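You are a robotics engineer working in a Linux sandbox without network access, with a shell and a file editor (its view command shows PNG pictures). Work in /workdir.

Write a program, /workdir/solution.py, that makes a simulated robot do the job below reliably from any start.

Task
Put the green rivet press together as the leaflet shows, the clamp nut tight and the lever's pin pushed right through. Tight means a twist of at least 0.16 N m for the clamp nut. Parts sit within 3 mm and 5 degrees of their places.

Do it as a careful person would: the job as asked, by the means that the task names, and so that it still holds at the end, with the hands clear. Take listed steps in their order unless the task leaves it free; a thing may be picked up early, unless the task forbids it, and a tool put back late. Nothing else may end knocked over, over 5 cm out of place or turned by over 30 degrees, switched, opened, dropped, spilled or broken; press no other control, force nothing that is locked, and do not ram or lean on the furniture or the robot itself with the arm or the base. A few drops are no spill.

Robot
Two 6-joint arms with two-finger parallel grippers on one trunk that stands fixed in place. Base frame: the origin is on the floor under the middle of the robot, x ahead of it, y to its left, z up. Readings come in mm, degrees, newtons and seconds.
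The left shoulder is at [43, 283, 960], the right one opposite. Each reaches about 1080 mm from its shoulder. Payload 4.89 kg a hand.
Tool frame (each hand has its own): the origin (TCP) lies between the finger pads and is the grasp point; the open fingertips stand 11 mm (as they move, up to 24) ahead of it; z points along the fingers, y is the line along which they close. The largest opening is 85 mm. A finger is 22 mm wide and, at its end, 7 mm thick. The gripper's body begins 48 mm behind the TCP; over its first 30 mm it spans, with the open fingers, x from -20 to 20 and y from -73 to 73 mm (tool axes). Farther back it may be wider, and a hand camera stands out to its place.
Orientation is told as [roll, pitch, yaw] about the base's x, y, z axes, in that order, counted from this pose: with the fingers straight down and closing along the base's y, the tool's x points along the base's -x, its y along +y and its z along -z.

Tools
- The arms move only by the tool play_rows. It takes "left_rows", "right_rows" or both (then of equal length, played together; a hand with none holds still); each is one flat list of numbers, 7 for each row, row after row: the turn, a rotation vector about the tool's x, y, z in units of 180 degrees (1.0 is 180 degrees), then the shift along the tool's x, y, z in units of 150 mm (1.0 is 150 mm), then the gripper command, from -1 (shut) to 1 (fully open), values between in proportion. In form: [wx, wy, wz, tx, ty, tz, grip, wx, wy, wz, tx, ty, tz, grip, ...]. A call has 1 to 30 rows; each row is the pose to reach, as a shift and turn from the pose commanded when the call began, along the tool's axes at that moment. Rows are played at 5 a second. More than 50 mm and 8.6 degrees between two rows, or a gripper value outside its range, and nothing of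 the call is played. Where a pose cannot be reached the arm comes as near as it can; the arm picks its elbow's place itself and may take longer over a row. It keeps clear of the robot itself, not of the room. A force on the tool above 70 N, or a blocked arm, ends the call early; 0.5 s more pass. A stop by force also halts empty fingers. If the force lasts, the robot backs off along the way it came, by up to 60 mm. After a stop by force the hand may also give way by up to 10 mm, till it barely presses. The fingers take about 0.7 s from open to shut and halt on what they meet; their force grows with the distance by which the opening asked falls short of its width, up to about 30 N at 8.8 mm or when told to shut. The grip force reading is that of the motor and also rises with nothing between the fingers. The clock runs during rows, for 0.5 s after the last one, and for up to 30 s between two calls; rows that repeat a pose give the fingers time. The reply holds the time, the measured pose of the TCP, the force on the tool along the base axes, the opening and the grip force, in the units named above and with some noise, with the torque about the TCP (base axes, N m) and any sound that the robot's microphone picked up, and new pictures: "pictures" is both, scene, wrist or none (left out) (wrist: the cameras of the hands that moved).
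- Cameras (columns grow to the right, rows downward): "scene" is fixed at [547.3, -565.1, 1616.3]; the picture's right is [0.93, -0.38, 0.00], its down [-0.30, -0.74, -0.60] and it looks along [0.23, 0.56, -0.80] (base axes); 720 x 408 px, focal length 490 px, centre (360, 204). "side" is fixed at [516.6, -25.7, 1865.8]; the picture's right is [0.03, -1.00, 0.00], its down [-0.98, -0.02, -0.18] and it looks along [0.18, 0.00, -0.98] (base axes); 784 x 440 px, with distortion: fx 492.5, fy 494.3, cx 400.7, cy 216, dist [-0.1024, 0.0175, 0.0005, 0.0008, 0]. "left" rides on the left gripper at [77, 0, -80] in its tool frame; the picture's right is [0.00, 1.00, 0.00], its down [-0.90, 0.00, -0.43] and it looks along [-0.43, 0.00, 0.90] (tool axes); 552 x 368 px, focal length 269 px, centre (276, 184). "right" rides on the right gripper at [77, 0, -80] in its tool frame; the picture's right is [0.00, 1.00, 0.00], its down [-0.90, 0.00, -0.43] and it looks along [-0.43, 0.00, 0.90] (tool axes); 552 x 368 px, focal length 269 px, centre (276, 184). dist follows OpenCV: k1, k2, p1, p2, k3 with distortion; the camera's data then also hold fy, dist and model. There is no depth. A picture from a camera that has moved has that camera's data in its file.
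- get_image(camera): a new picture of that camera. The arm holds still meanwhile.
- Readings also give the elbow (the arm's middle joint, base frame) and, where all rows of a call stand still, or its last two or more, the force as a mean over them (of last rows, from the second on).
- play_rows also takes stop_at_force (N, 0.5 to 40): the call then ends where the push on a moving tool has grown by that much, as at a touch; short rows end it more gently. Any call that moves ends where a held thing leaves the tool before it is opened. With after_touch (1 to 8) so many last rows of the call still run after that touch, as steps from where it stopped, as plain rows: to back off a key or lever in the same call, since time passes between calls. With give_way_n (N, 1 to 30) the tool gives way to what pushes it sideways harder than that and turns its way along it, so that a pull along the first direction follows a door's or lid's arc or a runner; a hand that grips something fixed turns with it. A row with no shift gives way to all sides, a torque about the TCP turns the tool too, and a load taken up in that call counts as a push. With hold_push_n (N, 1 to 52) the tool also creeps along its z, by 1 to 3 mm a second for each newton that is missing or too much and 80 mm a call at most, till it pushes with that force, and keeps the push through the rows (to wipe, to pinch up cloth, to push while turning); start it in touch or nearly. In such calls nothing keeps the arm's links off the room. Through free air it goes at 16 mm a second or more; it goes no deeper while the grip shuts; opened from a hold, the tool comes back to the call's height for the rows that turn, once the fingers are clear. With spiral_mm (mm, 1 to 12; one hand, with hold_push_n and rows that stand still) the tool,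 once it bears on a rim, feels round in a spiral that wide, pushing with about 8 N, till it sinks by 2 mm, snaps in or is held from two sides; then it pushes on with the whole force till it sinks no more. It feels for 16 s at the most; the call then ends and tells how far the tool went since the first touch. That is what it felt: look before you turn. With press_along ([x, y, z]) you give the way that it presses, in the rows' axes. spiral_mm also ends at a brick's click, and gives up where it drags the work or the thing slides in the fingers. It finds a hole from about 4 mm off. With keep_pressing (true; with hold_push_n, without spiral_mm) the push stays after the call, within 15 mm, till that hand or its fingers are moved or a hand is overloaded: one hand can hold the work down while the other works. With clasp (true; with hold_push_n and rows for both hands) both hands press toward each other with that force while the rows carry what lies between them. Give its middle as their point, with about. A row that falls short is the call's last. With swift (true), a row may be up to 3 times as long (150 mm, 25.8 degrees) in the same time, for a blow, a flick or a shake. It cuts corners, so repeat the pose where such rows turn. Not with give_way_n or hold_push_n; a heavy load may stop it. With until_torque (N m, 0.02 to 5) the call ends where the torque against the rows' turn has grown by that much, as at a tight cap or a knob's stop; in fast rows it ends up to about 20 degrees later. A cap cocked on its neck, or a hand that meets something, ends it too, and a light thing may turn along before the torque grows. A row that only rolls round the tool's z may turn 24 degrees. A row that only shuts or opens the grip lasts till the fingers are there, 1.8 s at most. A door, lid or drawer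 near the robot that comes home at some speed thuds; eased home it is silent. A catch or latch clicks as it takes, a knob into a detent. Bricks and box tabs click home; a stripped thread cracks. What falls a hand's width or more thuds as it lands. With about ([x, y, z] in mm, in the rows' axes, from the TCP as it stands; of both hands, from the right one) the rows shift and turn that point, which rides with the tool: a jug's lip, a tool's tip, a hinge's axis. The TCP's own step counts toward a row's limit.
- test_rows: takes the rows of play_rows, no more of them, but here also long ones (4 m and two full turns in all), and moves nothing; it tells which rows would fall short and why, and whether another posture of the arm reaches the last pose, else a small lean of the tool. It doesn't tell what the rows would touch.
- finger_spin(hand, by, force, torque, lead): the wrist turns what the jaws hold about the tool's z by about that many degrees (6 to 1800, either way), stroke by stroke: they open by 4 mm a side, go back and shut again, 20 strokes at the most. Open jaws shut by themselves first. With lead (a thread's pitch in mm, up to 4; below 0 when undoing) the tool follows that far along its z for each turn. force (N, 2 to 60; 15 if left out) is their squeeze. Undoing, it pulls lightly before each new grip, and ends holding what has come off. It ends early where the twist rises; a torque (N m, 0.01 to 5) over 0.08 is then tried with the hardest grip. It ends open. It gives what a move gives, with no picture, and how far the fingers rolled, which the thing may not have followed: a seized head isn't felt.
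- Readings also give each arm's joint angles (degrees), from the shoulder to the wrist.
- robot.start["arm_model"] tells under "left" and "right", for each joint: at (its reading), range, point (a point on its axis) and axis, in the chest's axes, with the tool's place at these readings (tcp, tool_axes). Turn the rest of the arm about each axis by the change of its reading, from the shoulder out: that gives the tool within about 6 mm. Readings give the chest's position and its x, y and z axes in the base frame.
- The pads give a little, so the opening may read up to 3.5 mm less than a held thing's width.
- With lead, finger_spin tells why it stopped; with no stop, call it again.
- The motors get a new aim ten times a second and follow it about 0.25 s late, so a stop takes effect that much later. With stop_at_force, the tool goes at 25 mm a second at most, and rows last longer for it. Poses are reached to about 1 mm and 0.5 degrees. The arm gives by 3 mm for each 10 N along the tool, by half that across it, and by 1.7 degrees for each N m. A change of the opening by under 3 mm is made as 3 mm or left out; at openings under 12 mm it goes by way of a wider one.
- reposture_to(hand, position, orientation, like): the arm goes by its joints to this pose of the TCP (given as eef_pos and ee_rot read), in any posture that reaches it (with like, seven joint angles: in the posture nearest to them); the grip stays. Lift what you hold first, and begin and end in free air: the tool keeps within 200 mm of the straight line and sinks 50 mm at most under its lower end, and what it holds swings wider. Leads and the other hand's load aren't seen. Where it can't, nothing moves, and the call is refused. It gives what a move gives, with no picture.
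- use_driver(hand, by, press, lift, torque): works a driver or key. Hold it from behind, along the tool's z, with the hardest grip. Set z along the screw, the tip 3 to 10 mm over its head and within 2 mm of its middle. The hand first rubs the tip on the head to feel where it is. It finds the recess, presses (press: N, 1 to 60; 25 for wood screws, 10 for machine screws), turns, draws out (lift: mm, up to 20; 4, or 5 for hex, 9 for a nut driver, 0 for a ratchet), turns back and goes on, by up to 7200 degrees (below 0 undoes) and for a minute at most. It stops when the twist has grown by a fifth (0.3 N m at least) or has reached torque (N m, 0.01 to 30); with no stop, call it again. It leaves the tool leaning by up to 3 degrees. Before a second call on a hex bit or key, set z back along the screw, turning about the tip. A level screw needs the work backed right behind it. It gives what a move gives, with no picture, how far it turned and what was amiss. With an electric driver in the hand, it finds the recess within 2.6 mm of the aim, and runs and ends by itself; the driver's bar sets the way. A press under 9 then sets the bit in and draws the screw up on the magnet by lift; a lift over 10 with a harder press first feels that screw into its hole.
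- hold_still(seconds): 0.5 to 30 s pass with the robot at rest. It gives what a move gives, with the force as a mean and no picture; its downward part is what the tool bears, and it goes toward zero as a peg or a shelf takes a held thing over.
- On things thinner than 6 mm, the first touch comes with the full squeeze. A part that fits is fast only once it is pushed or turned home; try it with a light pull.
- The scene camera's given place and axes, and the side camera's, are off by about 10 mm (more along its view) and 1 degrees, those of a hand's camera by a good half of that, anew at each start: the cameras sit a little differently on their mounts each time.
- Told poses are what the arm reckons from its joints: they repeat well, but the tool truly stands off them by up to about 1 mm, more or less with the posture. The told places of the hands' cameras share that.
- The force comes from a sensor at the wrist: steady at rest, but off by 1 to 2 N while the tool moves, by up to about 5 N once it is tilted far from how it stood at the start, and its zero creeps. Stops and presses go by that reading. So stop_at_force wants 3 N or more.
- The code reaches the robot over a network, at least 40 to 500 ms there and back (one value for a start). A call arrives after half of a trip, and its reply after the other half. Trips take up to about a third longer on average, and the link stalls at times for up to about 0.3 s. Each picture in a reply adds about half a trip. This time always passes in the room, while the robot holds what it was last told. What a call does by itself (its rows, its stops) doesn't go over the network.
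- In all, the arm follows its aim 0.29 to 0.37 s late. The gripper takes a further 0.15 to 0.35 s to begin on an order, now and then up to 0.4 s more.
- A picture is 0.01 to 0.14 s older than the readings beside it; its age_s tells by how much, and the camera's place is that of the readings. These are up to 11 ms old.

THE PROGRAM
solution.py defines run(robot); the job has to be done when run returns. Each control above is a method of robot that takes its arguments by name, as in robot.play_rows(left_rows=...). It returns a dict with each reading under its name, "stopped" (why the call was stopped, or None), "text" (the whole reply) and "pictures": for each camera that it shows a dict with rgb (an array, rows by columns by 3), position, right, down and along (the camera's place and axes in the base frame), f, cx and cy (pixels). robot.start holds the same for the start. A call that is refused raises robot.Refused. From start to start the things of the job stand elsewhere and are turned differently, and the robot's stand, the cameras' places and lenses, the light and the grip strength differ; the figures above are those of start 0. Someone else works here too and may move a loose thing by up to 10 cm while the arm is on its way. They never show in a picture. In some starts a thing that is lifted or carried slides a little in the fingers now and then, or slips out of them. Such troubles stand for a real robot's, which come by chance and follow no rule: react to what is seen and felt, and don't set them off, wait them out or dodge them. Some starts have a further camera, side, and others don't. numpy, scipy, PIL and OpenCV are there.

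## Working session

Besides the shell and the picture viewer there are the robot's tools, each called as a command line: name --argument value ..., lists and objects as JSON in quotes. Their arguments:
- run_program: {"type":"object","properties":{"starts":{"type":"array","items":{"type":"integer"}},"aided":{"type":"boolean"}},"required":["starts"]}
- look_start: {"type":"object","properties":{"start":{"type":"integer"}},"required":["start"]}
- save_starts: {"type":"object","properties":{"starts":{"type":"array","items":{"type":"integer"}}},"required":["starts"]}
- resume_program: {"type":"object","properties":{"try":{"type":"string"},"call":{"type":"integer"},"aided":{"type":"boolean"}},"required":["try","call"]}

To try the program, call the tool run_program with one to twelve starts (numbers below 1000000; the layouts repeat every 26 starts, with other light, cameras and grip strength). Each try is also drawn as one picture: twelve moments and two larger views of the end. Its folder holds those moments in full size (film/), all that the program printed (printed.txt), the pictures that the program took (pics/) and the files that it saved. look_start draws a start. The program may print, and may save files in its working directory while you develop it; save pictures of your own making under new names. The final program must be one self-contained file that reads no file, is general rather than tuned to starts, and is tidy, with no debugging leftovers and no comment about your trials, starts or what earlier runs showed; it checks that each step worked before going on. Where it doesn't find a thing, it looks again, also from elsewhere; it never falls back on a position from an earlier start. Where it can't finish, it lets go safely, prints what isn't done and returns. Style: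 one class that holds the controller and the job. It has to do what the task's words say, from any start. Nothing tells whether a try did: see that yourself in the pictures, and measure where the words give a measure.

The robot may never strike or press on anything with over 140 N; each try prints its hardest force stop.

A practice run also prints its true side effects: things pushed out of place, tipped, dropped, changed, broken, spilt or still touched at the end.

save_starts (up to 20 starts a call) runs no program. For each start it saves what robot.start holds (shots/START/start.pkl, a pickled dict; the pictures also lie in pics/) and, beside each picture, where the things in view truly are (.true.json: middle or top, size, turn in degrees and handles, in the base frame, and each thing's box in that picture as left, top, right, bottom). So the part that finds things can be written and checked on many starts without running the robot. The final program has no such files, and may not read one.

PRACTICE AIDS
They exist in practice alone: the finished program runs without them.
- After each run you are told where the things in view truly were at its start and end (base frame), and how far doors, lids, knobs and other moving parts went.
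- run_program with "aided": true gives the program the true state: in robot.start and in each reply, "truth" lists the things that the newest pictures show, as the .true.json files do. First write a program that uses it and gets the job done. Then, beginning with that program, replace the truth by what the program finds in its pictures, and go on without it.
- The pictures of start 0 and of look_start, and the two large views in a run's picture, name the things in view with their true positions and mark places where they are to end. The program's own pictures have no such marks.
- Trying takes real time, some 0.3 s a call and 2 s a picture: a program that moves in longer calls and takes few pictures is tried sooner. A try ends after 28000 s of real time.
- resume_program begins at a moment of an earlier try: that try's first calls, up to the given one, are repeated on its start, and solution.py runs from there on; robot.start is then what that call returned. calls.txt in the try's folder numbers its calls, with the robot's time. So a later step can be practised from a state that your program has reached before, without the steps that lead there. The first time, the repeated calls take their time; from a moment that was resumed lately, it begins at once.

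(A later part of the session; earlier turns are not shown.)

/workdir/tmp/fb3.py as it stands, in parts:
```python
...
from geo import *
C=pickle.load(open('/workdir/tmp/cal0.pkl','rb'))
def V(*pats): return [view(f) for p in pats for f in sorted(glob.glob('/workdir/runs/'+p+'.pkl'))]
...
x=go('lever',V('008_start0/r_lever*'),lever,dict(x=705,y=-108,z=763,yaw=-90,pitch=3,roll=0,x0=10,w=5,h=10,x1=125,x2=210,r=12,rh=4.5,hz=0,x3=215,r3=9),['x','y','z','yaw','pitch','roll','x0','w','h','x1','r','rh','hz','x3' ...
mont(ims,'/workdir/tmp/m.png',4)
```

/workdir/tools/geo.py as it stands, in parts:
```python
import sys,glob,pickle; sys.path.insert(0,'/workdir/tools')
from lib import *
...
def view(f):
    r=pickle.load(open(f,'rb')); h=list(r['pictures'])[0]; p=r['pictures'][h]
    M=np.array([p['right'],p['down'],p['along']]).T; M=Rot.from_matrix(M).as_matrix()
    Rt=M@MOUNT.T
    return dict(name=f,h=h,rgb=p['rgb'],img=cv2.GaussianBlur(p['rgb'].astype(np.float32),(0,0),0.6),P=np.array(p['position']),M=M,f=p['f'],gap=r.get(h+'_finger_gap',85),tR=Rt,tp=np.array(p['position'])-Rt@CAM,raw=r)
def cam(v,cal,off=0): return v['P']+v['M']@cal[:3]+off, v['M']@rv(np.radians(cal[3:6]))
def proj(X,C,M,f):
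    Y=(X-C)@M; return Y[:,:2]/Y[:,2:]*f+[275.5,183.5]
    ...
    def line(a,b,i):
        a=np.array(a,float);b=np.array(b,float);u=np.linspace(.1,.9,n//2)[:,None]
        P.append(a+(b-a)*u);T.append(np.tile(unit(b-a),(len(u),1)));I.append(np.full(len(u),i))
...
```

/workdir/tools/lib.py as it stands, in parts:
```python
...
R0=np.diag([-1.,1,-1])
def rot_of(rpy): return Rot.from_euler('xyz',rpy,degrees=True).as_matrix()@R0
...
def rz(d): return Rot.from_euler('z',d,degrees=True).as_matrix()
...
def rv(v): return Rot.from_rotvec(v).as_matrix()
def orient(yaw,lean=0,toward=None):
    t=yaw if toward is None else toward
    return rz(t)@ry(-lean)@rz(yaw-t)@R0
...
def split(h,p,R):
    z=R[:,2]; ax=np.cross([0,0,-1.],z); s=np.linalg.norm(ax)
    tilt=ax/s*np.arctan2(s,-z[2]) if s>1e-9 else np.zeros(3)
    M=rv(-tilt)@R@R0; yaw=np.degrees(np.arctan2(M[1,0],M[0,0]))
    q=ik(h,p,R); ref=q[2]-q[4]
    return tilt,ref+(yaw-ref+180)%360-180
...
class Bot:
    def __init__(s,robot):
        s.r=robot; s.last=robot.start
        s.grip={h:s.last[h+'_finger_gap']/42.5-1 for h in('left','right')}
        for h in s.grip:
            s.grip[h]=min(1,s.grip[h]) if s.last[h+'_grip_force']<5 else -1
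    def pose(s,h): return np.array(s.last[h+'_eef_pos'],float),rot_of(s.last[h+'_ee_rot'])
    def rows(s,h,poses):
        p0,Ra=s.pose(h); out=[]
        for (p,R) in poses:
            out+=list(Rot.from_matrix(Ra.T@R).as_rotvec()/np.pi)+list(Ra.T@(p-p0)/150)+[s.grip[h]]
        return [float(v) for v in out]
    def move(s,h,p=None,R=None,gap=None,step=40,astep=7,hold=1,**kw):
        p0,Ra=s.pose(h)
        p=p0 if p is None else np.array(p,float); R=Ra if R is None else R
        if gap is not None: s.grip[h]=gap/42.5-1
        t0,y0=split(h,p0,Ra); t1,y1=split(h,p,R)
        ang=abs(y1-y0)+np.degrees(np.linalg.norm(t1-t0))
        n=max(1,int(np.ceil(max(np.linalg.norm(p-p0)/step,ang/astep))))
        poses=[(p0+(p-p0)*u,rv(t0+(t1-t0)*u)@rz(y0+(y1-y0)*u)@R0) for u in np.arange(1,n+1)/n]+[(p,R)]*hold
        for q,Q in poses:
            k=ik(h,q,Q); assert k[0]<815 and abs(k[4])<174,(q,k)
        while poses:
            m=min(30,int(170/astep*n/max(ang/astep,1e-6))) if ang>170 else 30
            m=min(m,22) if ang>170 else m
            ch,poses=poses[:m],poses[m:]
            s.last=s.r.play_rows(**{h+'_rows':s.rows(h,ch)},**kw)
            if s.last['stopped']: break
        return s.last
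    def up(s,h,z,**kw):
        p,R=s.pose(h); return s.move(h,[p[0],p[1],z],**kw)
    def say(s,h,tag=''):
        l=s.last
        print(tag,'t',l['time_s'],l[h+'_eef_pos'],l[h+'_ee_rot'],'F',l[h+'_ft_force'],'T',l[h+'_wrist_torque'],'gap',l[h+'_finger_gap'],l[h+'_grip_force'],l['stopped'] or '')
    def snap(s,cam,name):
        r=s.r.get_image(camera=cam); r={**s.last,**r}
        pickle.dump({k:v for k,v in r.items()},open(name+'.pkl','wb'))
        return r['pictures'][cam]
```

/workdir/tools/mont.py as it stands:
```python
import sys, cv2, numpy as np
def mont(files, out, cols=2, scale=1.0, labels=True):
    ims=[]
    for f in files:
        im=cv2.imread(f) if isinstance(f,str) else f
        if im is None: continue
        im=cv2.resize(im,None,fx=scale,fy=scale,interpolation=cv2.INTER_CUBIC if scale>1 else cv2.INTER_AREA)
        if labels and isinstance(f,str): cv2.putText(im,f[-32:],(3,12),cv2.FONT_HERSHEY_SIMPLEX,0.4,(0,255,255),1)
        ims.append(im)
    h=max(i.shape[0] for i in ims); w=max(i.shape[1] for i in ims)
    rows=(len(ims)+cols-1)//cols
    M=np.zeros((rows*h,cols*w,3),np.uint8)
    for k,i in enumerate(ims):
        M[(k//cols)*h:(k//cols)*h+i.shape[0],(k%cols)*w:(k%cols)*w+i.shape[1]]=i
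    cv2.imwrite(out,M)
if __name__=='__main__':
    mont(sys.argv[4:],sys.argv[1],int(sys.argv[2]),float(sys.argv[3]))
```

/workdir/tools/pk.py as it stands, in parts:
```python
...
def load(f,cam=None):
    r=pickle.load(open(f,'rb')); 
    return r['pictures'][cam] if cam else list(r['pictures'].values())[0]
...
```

```bash
cd /workdir; cat > tmp/fg.py <<'E'
import sys; sys.path.insert(0,'/workdir/tools')
from geo import *
C=pickle.load(open('/workdir/tmp/cal0.pkl','rb'))
cal=np.array([C[f'cal_l{k}'] for k in range(6)])
ims=[]
for n,ax,W,H,s in [('g85',1,90,130,2.5),('g50',1,90,130,2.5),('g10',1,90,130,2.5),('side',0,110,130,2.0),('side2',0,130,290,1.4),('front2',1,130,290,1.4)]:
    v=view(f'/workdir/runs/009_start0/{n}.pkl'); r=v['raw']; p=np.array(r['right_eef_pos']); R=rot_of(r['right_ee_rot'])
    a,z=np.meshgrid(np.arange(-W,W,1/s),np.arange(-H,35,1/s))
    X=p+a[...,None]*R[:,ax]+z[...,None]*R[:,2]
    uv=proj(X.reshape(-1,3),*cam(v,cal),v['f']).reshape(*a.shape,2).astype(np.float32)
    im=cv2.remap(v['rgb'][...,::-1],uv[...,0],uv[...,1],cv2.INTER_CUBIC); im=(255*(im/255.)**.5).astype(np.uint8)
    for k in range(-280,130,20):
        c=(0,0,255) if k==0 else (0,200,0)
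        if abs(k)<W: cv2.line(im,(int((k+W)*s),0),(int((k+W)*s),2000),c,1); cv2.putText(im,str(k),(int((k+W)*s),10),0,.3,(255,0,0))
        cv2.line(im,(0,int((k+H)*s)),(2000,int((k+H)*s)),c,1); cv2.putText(im,str(k),(0,int((k+H)*s)),0,.35,(255,0,0))
    ims.append(im)
mont(ims,'/workdir/tmp/m.png',3)
E
python3 tmp/fg.py
```

```text
(no output)
```

View /workdir/tmp/m.png

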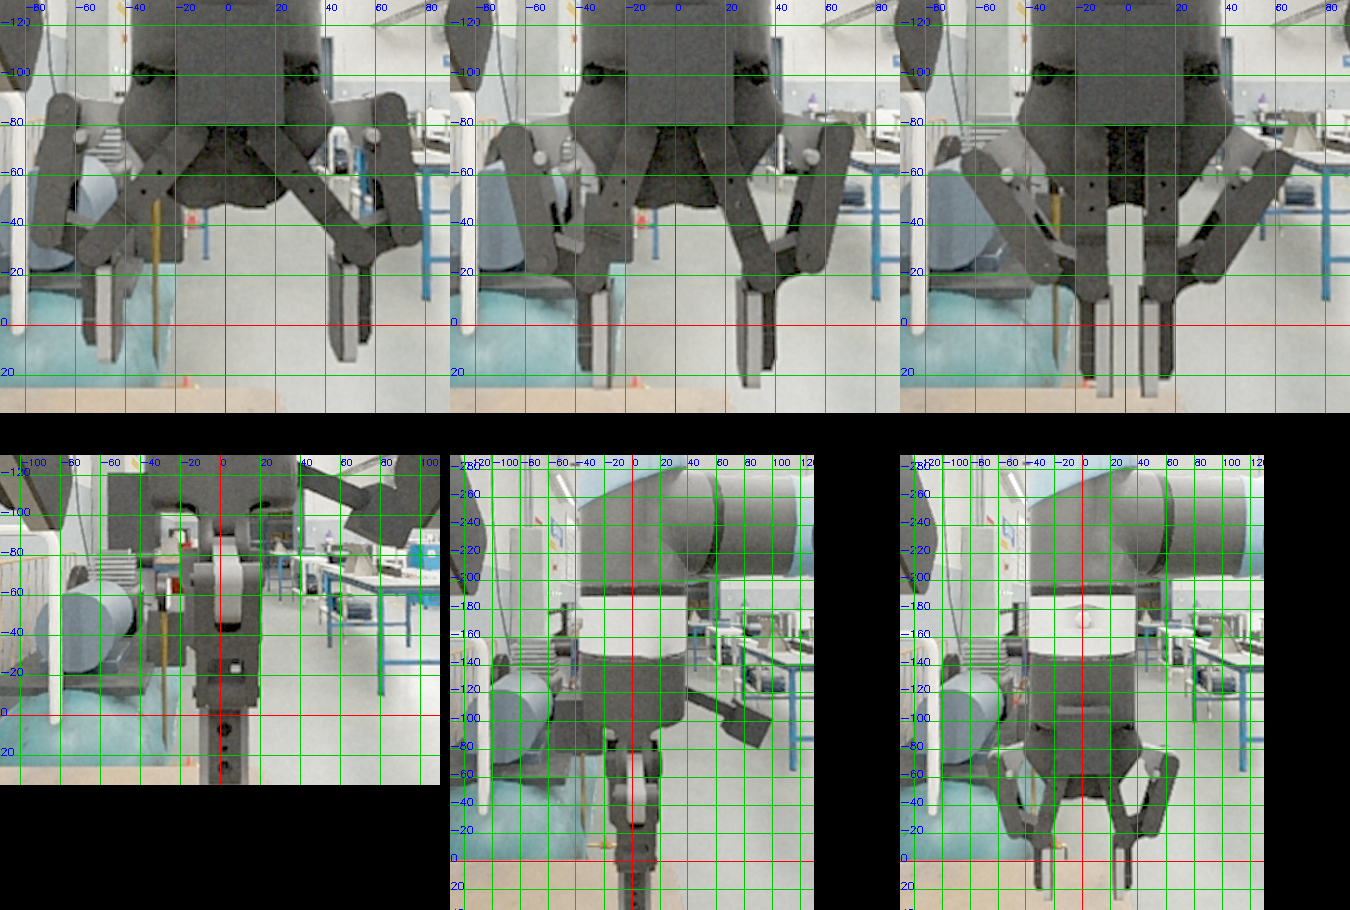

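```bash
cd /workdir; cat >> tools/lib.py <<'E'
def tip(g): return 11+np.sqrt(57**2-(g/2-5.2)**2)-43.1
def pick(b,h,xy,ztip,w,R,safe=920,clear=16):
    p=np.array([xy[0],xy[1],ztip])-R[:,2]*tip(w)
    if b.pose(h)[0][2]<safe-3: b.up(h,safe,hold=0)
    b.move(h,[p[0],p[1],safe],R,gap=min(85,w+clear),hold=0); b.move(h,p+[0,0,30],R); b.move(h,p,R,stop_at_force=5); b.say(h,'at')
    b.move(h,p,R,gap=0,hold=4); b.say(h,'gripped')
    b.move(h,p+[0,0,25],R,step=4,hold=2); b.say(h,'lifted')
    b.up(h,safe)
    return p-np.array([xy[0],xy[1],0])
def place(b,h,p,R,depth,w,safe=920,**kw):
    p=np.array(p,float)
    b.move(h,[p[0],p[1],safe],R,step=30); b.move(h,p+[0,0,depth+5],R,step=20); b.move(h,p+[0,0,depth+5],R,hold=2); b.say(h,'above')
    b.snap(h,f"above{len(glob.glob('above*'))}")
    b.move(h,p-[0,0,3],R,step=2,stop_at_force=5); b.say(h,'down'); print('   short by',b.pose(h)[0][2]-p[2])
    if b.pose(h)[0][2]-p[2]>2:
        r=b.move(h,hold=5,hold_push_n=12,spiral_mm=4,press_along=list(map(float,R.T@[0,0,-1]))); b.say(h,'spiral'); print(r['text'][-300:]);print('   short by',b.pose(h)[0][2]-p[2])
        b.move(h,[*b.pose(h)[0][:2],p[2]-3],R,step=2,stop_at_force=6); b.say(h,'down2'); print('   short by',b.pose(h)[0][2]-p[2])
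    if w:
        b.move(h,gap=w+12,hold=3); b.up(h,safe,step=15); b.snap(h,f"after{len(glob.glob('after*'))}")
import glob
E
cat tools/lib.py > solution.py; cat >> solution.py <<'E'
def run(robot):
    b=Bot(robot)
    T={t['name'].split()[-1]:t for t in robot.start['truth']}
    b.move('left',[550,400,1050])
    h='right'; R=orient(0)
    o=pick(b,h,(880,-170),793,22,R,safe=880)
    place(b,h,o+[790,0,-30],R,14,22,safe=880)
    b.move(h,[600,-350,1000])
    h='left'; R=orient(0)
    b.move(h,[900,440,900],R); r=b.r.get_image(camera='left'); g=[t for t in r['truth'] if t['name']=='die guard'][0]['centre']; print(g)
    o=pick(b,h,g[:2],744,44,R,safe=890)
    b.move(h,[800,30,930],R)
    place(b,h,o+[790,0,20],R,20,44,safe=900)
    R=orient(-90)
    o=pick(b,h,(799.6,231.2),787,38,R,safe=950)
    place(b,h,o+[790,100,20],R,91,38,safe=950)
    # head: grip across the body between column hole and fork
    yaw=111.3; u=np.array([np.cos(np.radians(yaw)),np.sin(np.radians(yaw))]); c=np.array([676.3,165.9])
    R=orient(yaw)
    o=pick(b,h,c+u*28,752,42,R,safe=940)
    b.snap(h,'headheld'); b.say(h)
    R=orient(-90)
    b.move(h,[700,100,940],R)
    place(b,h,o+[790,72,80],R,31,42,safe=940)
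E
```

```text
(no output)
```

run_program --starts '[0]' --aided true

```text
start 0: the program ran to its end; ended at 157 s after 69 calls; force stops 0; side effects: none; picture: runs/010_start0/film.png
truly, at the start (base frame, mm): brass rivet die middle [880.0, -170.0, 793.0], turned -90.0 degrees; die guard middle [939.0, 460.0, 749.0], turned 9.0 degrees; column collar middle [800.0, 231.0, 770.0], turned -59.0 degrees; press head middle [663.0, 202.0, 786.0], turned 111.0 degrees; return spring middle [640.0, -183.0, 755.0], turned 106.0 degrees; press ram middle [892.0, 88.0, 787.0], turned -140.0 degrees; press lever middle [705.0, -210.0, 758.0], turned -90.0 degrees; pivot pin middle [894.0, -302.0, 748.0], turned -79.0 degrees; clamp nut middle [1026.0, 346.0, 748.0], turned 59.0 degrees
truly, at the end (base frame, mm): brass rivet die middle [790.0, 0.0, 763.0], turned -85.0 degrees; die guard middle [943.0, 388.0, 749.0], turned 7.0 degrees; column collar middle [790.0, 100.0, 790.0], turned -59.0 degrees; press head middle [790.0, 60.0, 865.0], turned -90.0 degrees; return spring middle [640.0, -183.0, 755.0], turned 106.0 degrees; press ram middle [892.0, 88.0, 787.0], turned -140.0 degrees; press lever middle [705.0, -210.0, 758.0], turned -90.0 degrees; pivot pin middle [894.0, -302.0, 748.0], turned -79.0 degrees; clamp nut middle [1026.0, 346.0, 748.0], turned 59.0 degrees; leaflet middle [1064.0, -89.0, 873.0], turned -92.0 degrees
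hand): the force on the tool changed by as much as was asked; the commanded pose now lies on the row's line, as far along as the tool got
   short by 17.3320277594255
spiral t 74.3 [789.5, -0.5, 803.6] [-0.2, -0.2, 0.4] F [1.0, -0.5, 9.4] T [-0.03, 0.07, 0.04] gap 0.0 20.6 
, 0.0, 102.3, 110.6, 90.2, -6.8]
right_elbow: [123.1, -419.9, 1380.0]
left joints allow a turn about the tool's z of: [190.0, -150.0]
the left tool went since the first touch: [-0.6, -0.3, 0.0]
chest position: [-0.2, -0.1, 960.0]
chest axes: [[1.0, 0.0, 0.0002], [0.0, 1.0, 0.0], [-0.0002, 0.0, 1.0]]
   short by 17.232027759425478
down2 t 75.8 [789.6, -0.6, 803.6] [-0.2, 0.0, 0.0] F [0.2, 0.0, 1.6] T [-0.02, -0.03, 0.0] gap 0.0 20.1 stopped in row 4 (left hand): the force on the tool changed by as much as was asked; the commanded pose now lies on the row's line, as far along as the tool got
   short by 17.232027759425478
at t 89.3 [799.3, 231.1, 810.3] [-0.2, -0.3, -89.9] F [0.0, 0.5, 0.4] T [-0.05, 0.0, 0.0] gap 55.5 0.0 
gripped t 91.1 [800.0, 231.7, 810.5] [0.0, 0.1, -89.9] F [-0.7, 0.4, 0.4] T [-0.03, -0.07, 0.0] gap 38.0 29.5 
lifted t 93.7 [799.7, 230.9, 834.7] [0.0, 0.1, -89.9] F [-0.4, -0.1, -1.4] T [0.02, -0.08, -0.01] gap 38.0 30.1 
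above t 100.1 [789.9, 100.0, 926.2] [-0.2, -0.1, -89.8] F [-1.0, 0.5, -0.8] T [-0.06, -0.14, 0.0] gap 38.0 30.0 
down t 112.3 [789.9, 100.5, 830.6] [0.3, 0.1, -89.8] F [-0.1, 0.2, 0.5] T [0.02, -0.04, 0.0] gap 38.0 29.6 stopped in row 21 (left hand): the force on the tool changed by as much as was asked; the commanded pose now lies on the row's line, as far along as the tool got
   short by 0.39575061534605993
at t 128.6 [666.6, 192.1, 774.2] [0.0, -0.1, 111.6] F [-0.1, 0.0, 0.0] T [0.02, -0.02, 0.01] gap 58.1 0.1 
gripped t 130.4 [666.3, 191.8, 774.6] [0.3, 0.2, 111.3] F [-0.2, 0.9, 0.4] T [-0.17, -0.12, 0.02] gap 42.2 29.9 
lifted t 133.0 [665.9, 191.9, 799.8] [0.1, 0.1, 111.3] F [-0.8, -0.1, -4.9] T [-0.06, -0.15, -0.03] gap 42.2 29.7 
 t 134.8 [665.6, 192.1, 940.7] [0.1, 0.1, 111.3] F [-0.1, 0.1, -6.1] T [-0.08, -0.06, -0.02] gap 42.2 29.4 
above t 147.5 [790.1, 71.0, 890.3] [0.1, 0.4, -90.0] F [-0.6, 0.9, -4.9] T [-0.04, -0.09, 0.0] gap 42.2 29.9 
down t 152.8 [790.5, 72.5, 854.9] [-0.1, 0.2, -90.0] F [-0.6, 0.6, -2.0] T [0.05, -0.1, 0.01] gap 42.2 29.9 stopped in row 21 (left hand): the force on the tool changed by as much as was asked; the commanded pose now lies on the row's line, as far along as the tool got
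   short by 0.23358693505656447
```

```bash
cd /workdir; head -16 runs/010_start0/printed.txt | cut -c1-170; tail -3 runs/010_start0/calls.txt
```

```text
at t 8.5 [880.4, -169.9, 817.3] [-0.4, 0.0, 0.0] F [0.0, -0.1, 0.0] T [0.01, 0.0, 0.01] gap 38.0 0.0 
gripped t 10.3 [880.3, -169.9, 817.4] [0.1, -0.1, 0.0] F [0.0, 0.2, 0.1] T [0.0, 0.03, 0.01] gap 22.0 29.6 
lifted t 12.9 [879.7, -169.8, 842.9] [0.1, -0.2, 0.0] F [0.3, -0.1, -1.4] T [0.02, 0.05, -0.01] gap 22.0 30.1 
above t 19.8 [790.5, 0.6, 806.3] [-0.2, 0.2, 0.0] F [0.4, 0.2, -1.0] T [-0.03, 0.05, 0.0] gap 22.0 29.7 
down t 23.3 [790.4, 0.2, 787.5] [-0.2, 0.2, 0.0] F [0.1, 0.6, 0.6] T [-0.07, 0.02, 0.0] gap 22.0 30.5 stopped in row 12 (right hand): the force on the tool changed by as 
   short by -0.10414446934191801
[939.0, 460.0, 749.0]
at t 40.2 [939.6, 460.1, 766.2] [-0.1, 0.2, 0.1] F [-0.4, -0.3, 0.7] T [0.05, -0.05, 0.0] gap 60.4 0.1 
gripped t 42.0 [939.6, 460.2, 766.5] [0.4, 0.0, 0.1] F [-0.5, -0.1, 0.4] T [0.02, -0.07, -0.01] gap 0.0 24.5 
lifted t 44.6 [938.4, 460.0, 791.0] [-0.1, 0.2, 0.1] F [-0.2, 0.4, -0.5] T [-0.05, -0.02, -0.02] gap 0.0 24.2 
above t 54.4 [790.2, -0.1, 811.6] [-0.1, -0.2, 0.2] F [-0.9, 0.3, 0.2] T [-0.02, -0.14, 0.0] gap 0.0 24.1 
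down t 56.9 [790.0, -0.1, 803.7] [-0.1, -0.1, 0.2] F [-0.4, 0.0, 0.2] T [0.02, -0.06, 0.0] gap 0.0 21.0 stopped in row 7 (left hand): the force on the tool changed by as 
   short by 17.3320277594255
spiral t 74.3 [789.5, -0.5, 803.6] [-0.2, -0.2, 0.4] F [1.0, -0.5, 9.4] T [-0.03, 0.07, 0.04] gap 0.0 20.6 
, 0.0, 102.3, 110.6, 90.2, -6.8]
right_elbow: [123.1, -419.9, 1380.0]
67 154.8 s play_rows
68 157.0 s play_rows
69 157.2 s get_image
```

```bash
cd /workdir; cat tools/lib.py > solution.py; cat >> solution.py <<'E'
def run(robot):
    print(robot.start.keys())
    if 'left_eef_pos' not in robot.start: robot.start={**robot.start,**robot.hold_still(seconds=.5)}
    b=Bot(robot); h='left'
    b.move(h,[850,300,940],orient(0))
    def cp():
        p=robot.get_image(camera=h)['pictures'][h]; M=np.array([p['right'],p['down'],p['along']]).T
        return np.round(p['position'],1),np.round(p['along'],4)
    for k in range(8):
        b.last=robot.play_rows(left_rows=[0,0,0,-.3/150 if k>2 else 0,0,0,b.grip[h]]*2); b.say(h); print('      ',*cp())
    for k in range(4):
        b.last=robot.play_rows(left_rows=[0,0,0,0,0,(20 if k%2 else -20)/150,b.grip[h]]*2); b.say(h)
        b.last=robot.hold_still(seconds=1); b.say(h,'   still')
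    R=orient(0,20)
    o=pick(b,h,(1026,346),746,41,R,safe=820)
    b.move(h,o+[800,300,50],R); b.move(h,o+[800,300,-3],R,step=4,stop_at_force=4); b.say(h); b.move(h,gap=55,hold=3); b.up(h,830)
    r=robot.get_image(camera=h); print([t for t in r['truth'] if 'nut' in t['name']])
    R=orient(0)
    o=pick(b,h,(800,300),744,41,R,safe=830)
    b.up(h,930); R=orient(-90)
    b.move(h,o+[790,100,140],R); b.move(h,o+[790,100,133],R,hold=2);b.move(h,o+[790,100,133],R,hold=2); b.say(h,'above'); b.snap(h,'nutabove')
    b.move(h,o+[790,100,108],R,step=1.5,stop_at_force=4); b.say(h,'down'); print('nut bottom',b.pose(h)[0][2]-o[2]+740); b.snap(h,'nutdown')
E
```

```text
(no output)
```

resume_program --try "runs/010_start0" --call 68 --aided true

```text
start 0: the program ran to its end; ended at 228 s after 49 calls; force stops 0; side effects: rp nut is still touched; picture: runs/011_start0/film.png
truly, at the start (base frame, mm): brass rivet die middle [880.0, -170.0, 793.0], turned -90.0 degrees; die guard middle [939.0, 460.0, 749.0], turned 9.0 degrees; column collar middle [800.0, 231.0, 770.0], turned -59.0 degrees; press head middle [663.0, 202.0, 786.0], turned 111.0 degrees; return spring middle [640.0, -183.0, 755.0], turned 106.0 degrees; press ram middle [892.0, 88.0, 787.0], turned -140.0 degrees; press lever middle [705.0, -210.0, 758.0], turned -90.0 degrees; pivot pin middle [894.0, -302.0, 748.0], turned -79.0 degrees; clamp nut middle [1026.0, 346.0, 748.0], turned 59.0 degrees
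truly, at the end (base frame, mm): brass rivet die middle [790.0, 0.0, 763.0], turned -85.0 degrees; die guard middle [943.0, 388.0, 749.0], turned 7.0 degrees; column collar middle [790.0, 100.0, 790.0], turned -59.0 degrees; press head middle [790.0, 60.0, 865.0], turned -90.0 degrees; return spring middle [640.0, -183.0, 755.0], turned 106.0 degrees; press ram middle [892.0, 88.0, 787.0], turned -140.0 degrees; press lever middle [705.0, -210.0, 758.0], turned -90.0 degrees; pivot pin middle [894.0, -302.0, 748.0], turned -79.0 degrees; clamp nut middle [790.0, 100.0, 866.0], turned -31.0 degrees; leaflet middle [1064.0, -89.0, 873.0], turned -92.0 degrees
.9029]
 t 172.3 [851.7, 300.2, 940.5] [0.2, 0.0, 0.0] F [-0.3, -0.3, -0.2] T [0.05, -0.06, 0.0] gap 54.7 0.0 
       [ 774.   300.  1020.6] [ 0.4295  0.003  -0.9031]
 t 173.8 [851.4, 299.9, 959.9] [0.2, 0.0, 0.0] F [0.0, 0.1, -0.5] T [0.01, 0.0, -0.01] gap 54.7 0.0 
   still t 175.5 [851.4, 299.9, 960.0] [0.2, 0.0, 0.0] F [-0.3, -0.2, -0.3] T [0.04, -0.03, -0.01] gap 54.7 0.2 
 t 176.7 [851.0, 299.9, 940.1] [0.2, 0.0, 0.0] F [-0.3, -0.2, 0.2] T [0.05, -0.05, -0.01] gap 54.7 0.2 
   still t 178.4 [851.0, 299.9, 940.2] [0.2, 0.0, 0.0] F [-0.5, 0.1, 0.3] T [0.01, -0.08, -0.01] gap 54.7 0.1 
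 t 179.6 [851.0, 300.3, 960.3] [0.2, 0.0, 0.0] F [-0.7, 0.2, -0.8] T [0.0, -0.11, -0.01] gap 54.7 0.0 
   still t 181.3 [851.0, 300.3, 960.3] [0.2, 0.0, 0.0] F [-0.5, 0.2, -0.6] T [-0.01, -0.07, 0.0] gap 54.7 0.1 
 t 182.5 [850.8, 300.2, 940.1] [0.2, 0.0, 0.0] F [-0.4, -0.1, 0.0] T [0.04, -0.06, 0.0] gap 54.7 0.1 
   still t 184.2 [850.9, 300.2, 940.2] [0.2, 0.0, 0.0] F [0.1, -0.5, 0.1] T [0.09, 0.0, -0.01] gap 54.7 0.0 
at t 189.6 [1017.8, 345.7, 767.7] [-0.4, -20.1, 0.6] F [1.0, -2.2, -0.5] T [0.32, 0.1, 0.12] gap 57.8 0.1 
gripped t 192.0 [1018.9, 346.6, 767.9] [0.3, -20.4, -0.3] F [1.7, -2.0, 1.2] T [0.33, 0.06, 0.1] gap 42.2 29.7 
lifted t 194.6 [1018.6, 346.0, 791.9] [-0.1, -19.7, -0.2] F [0.7, -2.6, -2.1] T [0.36, 0.0, 0.11] gap 42.2 29.4 
 t 201.8 [792.3, 299.7, 768.1] [0.0, -20.1, -0.1] F [0.4, -2.5, -0.8] T [0.34, -0.03, 0.13] gap 42.2 29.8 stopped in row 15 (left hand): the force on the tool changed by as much as was asked; the commanded pose now lies on the row's line, as far along as the tool got
[{'name': 'clamp nut', 'centre': [800.0, 299.0, 748.0], 'size': [42.0, 42.0, 16.0], 'yaw': 60.0, 'tilt': 0, 'foot_top_z': [740.0, 756.0]}]
at t 210.3 [799.7, 300.3, 766.9] [-0.2, 0.2, 0.4] F [-0.7, 0.1, 0.5] T [0.01, -0.09, 0.01] gap 58.1 0.2 
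gripped t 212.7 [800.5, 299.7, 767.5] [0.1, 0.1, -0.2] F [-0.7, 0.4, 0.3] T [-0.05, -0.08, 0.01] gap 42.2 29.6 
lifted t 215.3 [800.2, 299.9, 791.4] [0.1, 0.1, -0.2] F [-0.7, 0.0, 0.1] T [0.02, -0.11, -0.01] gap 42.2 29.6 
above t 224.6 [790.2, 100.6, 898.9] [-0.4, -0.3, -89.9] F [-0.5, -0.4, 0.2] T [0.08, -0.07, -0.01] gap 42.2 29.8 
down t 228.0 [790.1, 99.8, 885.5] [-0.2, 0.2, -89.9] F [-0.5, -0.2, 0.4] T [0.01, -0.05, 0.0] gap 42.2 29.3 stopped in row 12 (left hand): the force on the tool changed by as much as was asked; the commanded pose now lies on the row's line, as far along as the tool got
nut bottom 858.6918038904937
```

```bash
cd /workdir; head -17 runs/011_start0/printed.txt | cut -c1-90 | tail -16; tail -2 runs/011_start0/calls.txt
```

```text
 t 161.8 [849.7, 300.0, 940.5] [0.2, 0.0, 0.0] F [-0.3, 0.2, -0.1] T [-0.01, -0.06, 0.0] g
       [ 771.8  299.5 1020.6] [ 0.4297  0.003  -0.903 ]
 t 163.4 [849.7, 300.0, 940.4] [0.2, 0.0, 0.0] F [-0.3, 0.0, -0.5] T [0.01, -0.05, -0.01] 
       [ 771.8  299.5 1020.6] [ 0.4297  0.003  -0.903 ]
 t 164.8 [849.7, 300.0, 940.4] [0.2, 0.0, 0.0] F [-0.4, 0.1, -0.6] T [0.0, -0.08, -0.01] g
       [ 771.8  299.5 1020.6] [ 0.4297  0.003  -0.903 ]
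 t 166.3 [849.7, 299.9, 940.4] [0.2, 0.0, 0.0] F [-0.3, 0.1, 0.0] T [-0.01, -0.06, 0.0] ga
       [ 771.8  299.5 1020.6] [ 0.4296  0.003  -0.903 ]
 t 167.8 [850.3, 299.5, 940.4] [0.2, 0.0, 0.0] F [-0.7, 0.1, 0.5] T [0.0, -0.12, 0.0] gap 
       [ 772.8  299.2 1020.4] [ 0.4297  0.0033 -0.9029]
 t 169.3 [850.4, 299.6, 940.4] [0.2, 0.0, 0.0] F [-0.4, -0.4, 0.1] T [0.05, -0.08, 0.0] ga
       [ 772.8  299.2 1020.4] [ 0.4298  0.0033 -0.9029]
 t 170.8 [850.4, 299.6, 940.4] [0.2, 0.0, 0.0] F [-0.5, -0.4, -0.1] T [0.06, -0.1, 0.0] ga
       [ 772.8  299.2 1020.4] [ 0.4298  0.0033 -0.9029]
 t 172.3 [851.7, 300.2, 940.5] [0.2, 0.0, 0.0] F [-0.3, -0.3, -0.2] T [0.05, -0.06, 0.0] g
       [ 774.   300.  1020.6] [ 0.4295  0.003  -0.9031]
116 228.0 s play_rows
117 228.2 s get_image
```

```bash
cd /workdir; cat tools/lib.py > solution.py; cat >> solution.py <<'E'
def run(robot):
    b=Bot(robot); h='left'
    p,R=b.pose(h)
    def extra(r): print('     ',[l for l in r['text'].split('\n') if not any(k in l for k in('eef_pos','ee_rot','ft_force','wrist_torque','finger_gap','grip_force','joint','elbow','chest','time_s'))])
    b.move(h,gap=49,hold=2); b.say(h)
    b.move(h,R=orient(-45)); b.say(h)
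    b.move(h,gap=0,hold=2); b.say(h)
    for k in range(3):
        b.last=r=robot.finger_spin(hand=h,by=90,force=20,torque=.3,lead=1.25); b.say(h,'spin'); extra(r)
        print([ (t['centre'],t['yaw']) for t in robot.get_image(camera=h)['truth'] if 'nut' in t['name']])
        b.grip[h]=b.last[h+'_finger_gap']/42.5-1
        b.move(h,R=orient(-45)); b.say(h)
    for k in range(6):
        b.move(h,gap=0,hold=2); b.say(h,'shut')
        rows=[]
        for a in np.linspace(0,90,7)[1:]: rows+=[0,0,a/180,0,0,0,-1]
        b.last=r=robot.play_rows(left_rows=rows,until_torque=.25,hold_push_n=3); b.say(h,'turn'); extra(r)
        print([ (t['centre'],t['yaw']) for t in robot.get_image(camera=h)['truth'] if 'nut' in t['name']])
        b.move(h,gap=49,hold=1);b.move(h,R=orient(-45),hold=0)
E
```

```text
(no output)
```

resume_program --try "runs/011_start0" --call 116 --aided true

```text
start 0: the program ran to its end; ended at 328 s after 42 calls; force stops 0; side effects: none; picture: runs/012_start0/film.png
truly, at the start (base frame, mm): brass rivet die middle [880.0, -170.0, 793.0], turned -90.0 degrees; die guard middle [939.0, 460.0, 749.0], turned 9.0 degrees; column collar middle [800.0, 231.0, 770.0], turned -59.0 degrees; press head middle [663.0, 202.0, 786.0], turned 111.0 degrees; return spring middle [640.0, -183.0, 755.0], turned 106.0 degrees; press ram middle [892.0, 88.0, 787.0], turned -140.0 degrees; press lever middle [705.0, -210.0, 758.0], turned -90.0 degrees; pivot pin middle [894.0, -302.0, 748.0], turned -79.0 degrees; clamp nut middle [1026.0, 346.0, 748.0], turned 59.0 degrees
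truly, at the end (base frame, mm): brass rivet die middle [790.0, 0.0, 763.0], turned -85.0 degrees; die guard middle [943.0, 388.0, 749.0], turned 7.0 degrees; column collar middle [790.0, 100.0, 790.0], turned -59.0 degrees; press head middle [790.0, 60.0, 865.0], turned -90.0 degrees; return spring middle [640.0, -183.0, 755.0], turned 106.0 degrees; press ram middle [892.0, 88.0, 787.0], turned -140.0 degrees; press lever middle [705.0, -210.0, 758.0], turned -90.0 degrees; pivot pin middle [894.0, -302.0, 748.0], turned -79.0 degrees; clamp nut middle [790.0, 100.0, 863.0], turned -121.0 degrees; leaflet middle [1064.0, -89.0, 873.0], turned -92.0 degrees
gers rolled: 90.0', 'strokes: 2']
[([790.0, 100.0, 865.0], -121.0)]
 t 245.8 [790.1, 100.3, 885.3] [-0.1, 0.3, -45.0] F [-0.9, 0.0, 0.1] T [0.02, -0.14, -0.01] gap 60.8 0.0 
spin t 254.1 [789.8, 100.4, 885.2] [0.0, 0.1, -135.0] F [-1.0, -0.3, 0.2] T [0.07, -0.15, -0.01] gap 60.8 0.0 
      ['left_mean force: [-0.86, -0.3, 0.05]', 'right_mean force: [0.62, 0.25, -0.02]', 'fingers rolled: 90.0', 'strokes: 2']
[([790.0, 100.0, 865.0], 150.0)]
 t 258.0 [790.0, 100.5, 885.2] [0.1, 0.2, -45.2] F [-0.6, 0.3, 0.2] T [-0.03, -0.09, 0.0] gap 60.8 0.1 
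spin t 266.6 [790.0, 100.6, 884.8] [0.0, 0.0, -135.0] F [-0.9, 0.7, 0.2] T [-0.07, -0.14, -0.01] gap 60.8 0.1 
      ['left_mean force: [-0.79, 0.5, 0.08]', 'right_mean force: [0.57, 0.29, 0.06]', 'fingers rolled: 90.0', 'strokes: 2']
[([790.0, 100.0, 865.0], 60.0)]
 t 270.5 [790.0, 100.7, 884.9] [0.1, 0.1, -45.0] F [-0.2, 0.6, 0.1] T [-0.05, -0.03, -0.02] gap 60.8 0.1 
shut t 272.5 [790.0, 100.6, 885.0] [0.0, 0.1, -45.1] F [-0.3, 0.3, 0.3] T [-0.04, -0.05, -0.02] gap 40.3 29.5 
turn t 274.5 [790.0, 100.7, 884.4] [0.0, 0.0, -135.2] F [-0.2, 0.2, 2.5] T [-0.02, -0.05, 0.01] gap 40.3 29.8 
      []
[([790.0, 100.0, 865.0], -30.0)]
shut t 281.8 [789.5, 100.8, 883.1] [0.0, 0.1, -44.9] F [-0.6, 0.2, 0.3] T [-0.02, -0.11, -0.01] gap 40.3 29.6 
turn t 283.8 [789.9, 100.8, 882.8] [0.1, 0.1, -135.0] F [-0.8, 0.6, 2.6] T [0.02, -0.13, 0.04] gap 40.3 29.5 
      []
[([790.0, 100.0, 864.0], -120.0)]
shut t 291.1 [790.1, 100.7, 881.6] [0.1, -0.2, -44.8] F [-0.8, -0.4, 0.9] T [-0.02, -0.06, -0.01] gap 40.3 29.6 
turn t 293.1 [790.3, 100.7, 881.3] [0.1, -0.2, -135.3] F [-0.1, 0.0, 2.5] T [-0.03, -0.05, 0.03] gap 40.3 29.4 
      []
[([790.0, 100.0, 864.0], 149.0)]
shut t 300.9 [790.2, 100.4, 880.6] [0.1, -0.2, -45.1] F [-1.0, 0.0, 3.2] T [0.02, -0.1, -0.02] gap 40.3 29.1 
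turn t 302.9 [790.0, 100.4, 880.3] [0.1, 0.0, -135.2] F [-0.6, 0.4, 2.8] T [-0.23, 0.01, 0.03] gap 40.3 29.4 
      []
[([790.0, 100.0, 864.0], 59.0)]
shut t 310.0 [789.8, 100.6, 879.5] [0.1, 0.2, -45.1] F [-0.8, -0.1, 0.3] T [0.02, -0.12, 0.01] gap 40.3 29.4 
turn t 312.0 [790.0, 100.7, 879.2] [0.2, 0.1, -134.9] F [-0.7, 0.3, 2.8] T [-0.01, -0.09, 0.03] gap 40.3 29.2 
      []
[([790.0, 100.0, 863.0], -31.0)]
shut t 319.7 [790.1, 100.4, 877.6] [0.4, 0.2, -45.0] F [-0.9, 0.4, 0.1] T [-0.03, -0.1, 0.0] gap 40.3 29.5 
turn t 321.8 [789.9, 100.5, 877.3] [0.3, 0.1, -135.2] F [-0.8, 0.3, 4.2] T [0.0, -0.23, 0.03] gap 40.3 30.1 
      []
[([790.0, 100.0, 863.0], -121.0)]
```

```bash
cd /workdir; python3 - <<'E'
s=open('tools/lib.py').read()
s=s.replace("""        for h in s.grip:
""","""        s.cmd={h:s.pose(h) for h in s.grip}
        for h in s.grip:
""")
s=s.replace("p0,Ra=s.pose(h); out=[]","p0,Ra=s.cmd[h]; out=[]")
s=s.replace("""        p0,Ra=s.pose(h)
        p=p0""","""        p0,Ra=s.cmd[h]
        p=p0""")
s=s.replace("""            if s.last['stopped']: break
""","""            if s.last['stopped']:
                m=s.pose(h); d=p-p0
                u=np.clip((m[0]-p0)@d/(d@d),0,1) if d@d>4 else None
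                s.cmd[h]=(p0+d*u,rv(t0+(t1-t0)*u)@rz(y0+(y1-y0)*u)@R0) if u is not None else m
                break
            s.cmd[h]=ch[-1] if 'hold_push_n' not in kw else (s.pose(h)[0],ch[-1][1])
""")
s=s.replace("p,R=s.pose(h); return s.move(h,[p[0],p[1],z],**kw)","p,R=s.cmd[h]; return s.move(h,[p[0],p[1],z],**kw)")
s+='''
def extra(r): print('     ',[l for l in r['text'].split('\\n') if not any(k in l for k in('eef_pos','ee_rot','ft_force','wrist_torque','finger_gap','grip_force','joint','elbow','chest','time_s'))])
def truth(robot,cam,name): return [(t['centre'],t['yaw'],t['tilt']) for t in robot.get_image(camera=cam)['truth'] if name in t['name']]
'''
open('tools/lib.py','w').write(s)
E
tail -3 runs/012_start0/calls.txt
cat tools/lib.py > solution.py; cat >> solution.py <<'E'
def run(robot):
    b=Bot(robot); h='left'
    z=883.0
    for k in range(24):
        b.move(h,[790,100.5,z],orient(-45),astep=8,hold=0)
        b.move(h,gap=0,hold=0)
        z-=1.25/4
        r=b.move(h,[790,100.5,z],orient(-135),astep=8,until_torque=.12,hold=0)
        if k%4==0 or r['stopped']: b.say(h,f'turn{k}')
        if r['stopped']: extra(r); break
        b.move(h,gap=49,hold=0)
    print(truth(robot,h,'nut'))
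    y=b.last[h+'_ee_rot'][2]
    b.move(h,gap=49,hold=0); b.move(h,R=orient(-45),astep=8,hold=2);b.say(h,'zero'); b.move(h,gap=0,hold=2)
    for k in range(12):
        r=b.move(h,R=orient(-45-3*(k+1)),hold=2); print(k,r[h+'_ee_rot'][2],r[h+'_wrist_torque'],r[h+'_finger_gap'],r.get('sound'),r['stopped'])
        if abs(r[h+'_wrist_torque'][2])>.5: break
    extra(r)
    b.move(h,gap=55,hold=1); b.up(h,960); print(truth(robot,h,'nut'))
    b.move(h,[600,400,1000],orient(0))
    h='right'; R=orient(30,20)
    b.move(h,[640,-183,850],R); g=truth(robot,h,'spring'); print(g)
    o=pick(b,h,(640.3,-182.7),754,22,R,safe=830)
    b.up(h,950); R=orient(80,20)
    o=rz(50)@o
    place(b,h,o+[790,0,110],R,4,22,safe=950)
    print(truth(robot,h,'spring'))
    b.move(h,[600,-350,1000],orient(0))
    h='left'; R=orient(-30,20)
    b.move(h,[860,110,900],R); g=truth(robot,h,'ram'); print(g)
    o=pick(b,h,(891.7,88.6),818,28,R,safe=900)
    b.move(h,[860,110,1010],R);R=orient(-60,20); o=rz(-30)@o
    place(b,h,o+[790,0,58],R,84,28,safe=1010)
    print(truth(robot,h,'ram'))
    b.move(h,[600,400,1000],orient(0))
E
```

```text
156 322.0 s get_image
157 324.1 s play_rows
158 327.5 s play_rows
```

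resume_program --try "runs/012_start0" --call 158 --aided true

```text
start 0: the program ran to its end; ended at 592 s after 120 calls; force stops 0; side effects: none; picture: runs/013_start0/film.png
truly, at the start (base frame, mm): brass rivet die middle [880.0, -170.0, 793.0], turned -90.0 degrees; die guard middle [939.0, 460.0, 749.0], turned 9.0 degrees; column collar middle [800.0, 231.0, 770.0], turned -59.0 degrees; press head middle [663.0, 202.0, 786.0], turned 111.0 degrees; return spring middle [640.0, -183.0, 755.0], turned 106.0 degrees; press ram middle [892.0, 88.0, 787.0], turned -140.0 degrees; press lever middle [705.0, -210.0, 758.0], turned -90.0 degrees; pivot pin middle [894.0, -302.0, 748.0], turned -79.0 degrees; clamp nut middle [1026.0, 346.0, 748.0], turned 59.0 degrees
truly, at the end (base frame, mm): brass rivet die middle [790.0, 0.0, 763.0], turned -85.0 degrees; die guard middle [943.0, 388.0, 749.0], turned 7.0 degrees; column collar middle [790.0, 100.0, 790.0], turned -59.0 degrees; press head middle [792.0, 61.0, 866.0], turned -88.0 degrees; return spring middle [794.0, 0.0, 864.0], turned 160.0 degrees; press ram middle [794.0, 0.0, 844.0], turned -169.0 degrees; press lever middle [705.0, -210.0, 758.0], turned -90.0 degrees; pivot pin middle [894.0, -302.0, 748.0], turned -79.0 degrees; clamp nut middle [790.0, 100.0, 858.0], turned -38.0 degrees
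0.02, -0.01, 0.02] 40.7 None None
      ['left_mean force: [0.98, 2.99, 0.31]', 'right_mean force: [0.28, 0.6, 0.02]']
[([790.0, 100.0, 858.0], -38.0, 0)]
[([640.0, -183.0, 755.0], 106.0, 0)]
at t 518.7 [632.8, -186.4, 777.4] [0.1, -20.0, 29.9] F [0.5, 0.2, 0.4] T [-0.04, 0.06, 0.01] gap 37.6 0.1 
gripped t 520.9 [632.9, -186.4, 777.5] [0.1, -20.0, 29.9] F [0.3, 0.0, 0.4] T [0.01, 0.03, 0.01] gap 21.3 29.7 
lifted t 523.5 [632.8, -186.5, 802.3] [0.0, -20.0, 29.9] F [0.6, -0.2, -0.4] T [0.03, 0.03, 0.03] gap 21.3 29.9 
above t 532.4 [788.5, -8.3, 895.7] [0.0, -20.0, 80.2] F [0.5, 0.5, -0.4] T [-0.02, 0.04, 0.0] gap 21.3 30.2 
down t 534.8 [788.4, -8.0, 887.1] [0.0, -20.2, 80.2] F [-0.3, -0.4, 3.5] T [0.08, 0.03, 0.01] gap 21.3 29.7 
   short by -0.020332998591015894
[([790.0, 0.0, 864.0], 156.0, 0)]
[([892.0, 88.0, 787.0], -140.0, 0)]
at t 552.4 [884.3, 92.5, 840.6] [-0.2, -19.9, -29.7] F [0.3, -2.7, -1.0] T [0.36, 0.01, 0.12] gap 44.1 0.0 
gripped t 554.8 [884.3, 92.5, 840.8] [-0.2, -19.9, -29.7] F [0.4, -2.7, -0.5] T [0.35, 0.02, 0.11] gap 28.1 29.8 
lifted t 557.4 [884.0, 92.4, 865.2] [-0.2, -19.9, -29.7] F [0.0, -2.1, -2.8] T [0.28, -0.05, 0.07] gap 28.1 29.9 
above t 565.2 [785.8, 7.3, 987.9] [-0.1, -20.1, -59.6] F [-0.7, -1.7, -2.7] T [0.2, -0.11, 0.07] gap 28.1 29.1 
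down t 575.1 [786.1, 6.2, 911.7] [-0.1, -20.0, -59.6] F [-0.1, -2.2, -3.3] T [0.32, -0.08, 0.05] gap 28.1 29.6 stopped in row 11 (left hand): the force on the tool changed by as much as was asked; the commanded pose now lies on the row's line, as far along as the tool got
   short by 12.94383497038416
spiral t 581.4 [787.2, 5.3, 903.0] [1.7, -18.8, -62.2] F [-1.0, -2.7, -1.1] T [0.42, -0.2, 0.09] gap 28.1 29.6 stopped in row 6 (left hand): it sank and bears again, or is held from two sides; the commanded pose is now the measured one
]
the left tool went since the first touch: [1.0, -0.2, -6.3]
chest position: [-0.1, -0.2, 960.0]
chest axes: [[1.0, 0.0, 0.0001], [0.0, 1.0, 0.0001], [-0.0001, -0.0001, 1.0]]
stopped in row 6 (left hand): it sank and bears again, or is held from two sides; the commanded pose is now the measured one
   short by 4.243834970384114
down2 t 582.9 [787.7, 5.4, 903.1] [1.5, -18.8, -61.7] F [-1.1, -2.9, -1.6] T [0.4, -0.16, 0.08] gap 28.1 29.7 stopped in row 4 (left hand): the force on the tool changed by as much as was asked; the commanded pose now lies on the row's line, as far along as the tool got
   short by 4.343834970384137
[([794.0, 0.0, 844.0], -169.0, 1)]
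```

```bash
cd /workdir; head -24 runs/013_start0/printed.txt | cut -c1-200; grep -n get_image runs/013_start0/calls.txt | tail -12
```

```text
turn0 t 333.5 [789.6, 100.2, 882.8] [0.1, 0.1, -135.1] F [-0.7, -0.1, 0.6] T [0.02, -0.05, 0.02] gap 40.7 30.3 
turn4 t 374.7 [789.7, 100.4, 881.9] [0.2, 0.2, -135.1] F [-1.9, 1.2, -0.1] T [-0.14, -0.27, 0.03] gap 40.7 29.7 
turn8 t 414.4 [789.4, 100.4, 880.8] [0.1, 0.1, -135.2] F [-0.7, 0.0, -0.3] T [0.03, -0.04, 0.03] gap 40.3 29.9 
turn12 t 457.9 [789.8, 100.5, 879.6] [0.2, 0.1, -135.0] F [-0.2, -0.5, 0.8] T [0.05, -0.02, 0.02] gap 40.3 29.6 
turn14 t 479.8 [789.8, 100.4, 878.9] [0.3, 0.1, -114.7] F [-0.9, 0.1, 0.3] T [0.02, -0.09, -0.15] gap 40.3 29.4 stopped in row 11 (left hand): the torque grew by the amount asked; the commanded pose i
      ['stopped in row 11 (left hand): the torque grew by the amount asked; the commanded pose is now the measured one']
[([790.0, 100.0, 858.0], -9.0, 0)]
zero t 484.5 [789.7, 100.3, 879.3] [0.1, 0.0, -44.9] F [-0.3, -0.2, 0.8] T [0.06, -0.05, -0.02] gap 50.2 0.0 
0 -47.6 [0.0, -0.08, 0.14] 41.4 None None
1 -50.4 [0.0, -0.05, 0.18] 41.4 None None
2 -53.3 [0.0, -0.06, 0.2] 41.4 None None
3 -56.1 [0.02, -0.04, 0.25] 41.4 None None
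4 -59.4 [-0.04, -0.08, 0.3] 41.4 None None
5 -62.2 [0.14, -0.07, 0.25] 41.4 None None
6 -65.7 [0.03, -0.04, 0.13] 41.0 None None
7 -68.2 [-0.03, -0.04, 0.29] 40.7 None None
8 -71.8 [0.05, -0.07, -0.01] 40.7 None None
9 -74.9 [0.02, 0.05, -0.03] 40.7 None None
10 -77.9 [0.03, 0.02, 0.02] 40.7 None None
11 -80.7 [-0.02, -0.01, 0.02] 40.7 None None
      ['left_mean force: [0.98, 2.99, 0.31]', 'right_mean force: [0.28, 0.6, 0.02]']
[([790.0, 100.0, 858.0], -38.0, 0)]
[([640.0, -183.0, 755.0], 106.0, 0)]
at t 518.7 [632.8, -186.4, 777.4] [0.1, -20.0, 29.9] F [0.5, 0.2, 0.4] T [-0.04, 0.06, 0.01] gap 37.6 0.1 
151:151 312.2 s get_image
156:156 322.0 s get_image
218:218 480.0 s get_image
236:236 507.2 s get_image
239:239 513.5 s get_image
250:250 532.5 s get_image
254:254 539.5 s get_image
255:255 539.8 s get_image
258:258 547.3 s get_image
269:269 565.4 s get_image
276:276 587.9 s get_image
277:277 588.1 s get_image
```

```bash
cd /workdir; cat tools/lib.py > solution.py; cat >> solution.py <<'E'
def run(robot):
    b=Bot(robot); h='left'
    y=b.last[h+'_ee_rot'][2]
    for k in range(26):
        r=b.move(h,R=orient(y-1.0*(k+1)),hold=3)
        s=[l for l in r['text'].split('\n') if not any(k in l for k in('eef_pos','ee_rot','ft_force','wrist_torque','finger_gap','grip_force','joint','elbow','chest','time_s','mean force'))]
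        print(k,round(y-k-1,1),r[h+'_ee_rot'][2],r[h+'_wrist_torque'][2],r[h+'_finger_gap'],s,truth(robot,h,'nut')[0][1] if k%3==0 else '')
E
```

```text
(no output)
```

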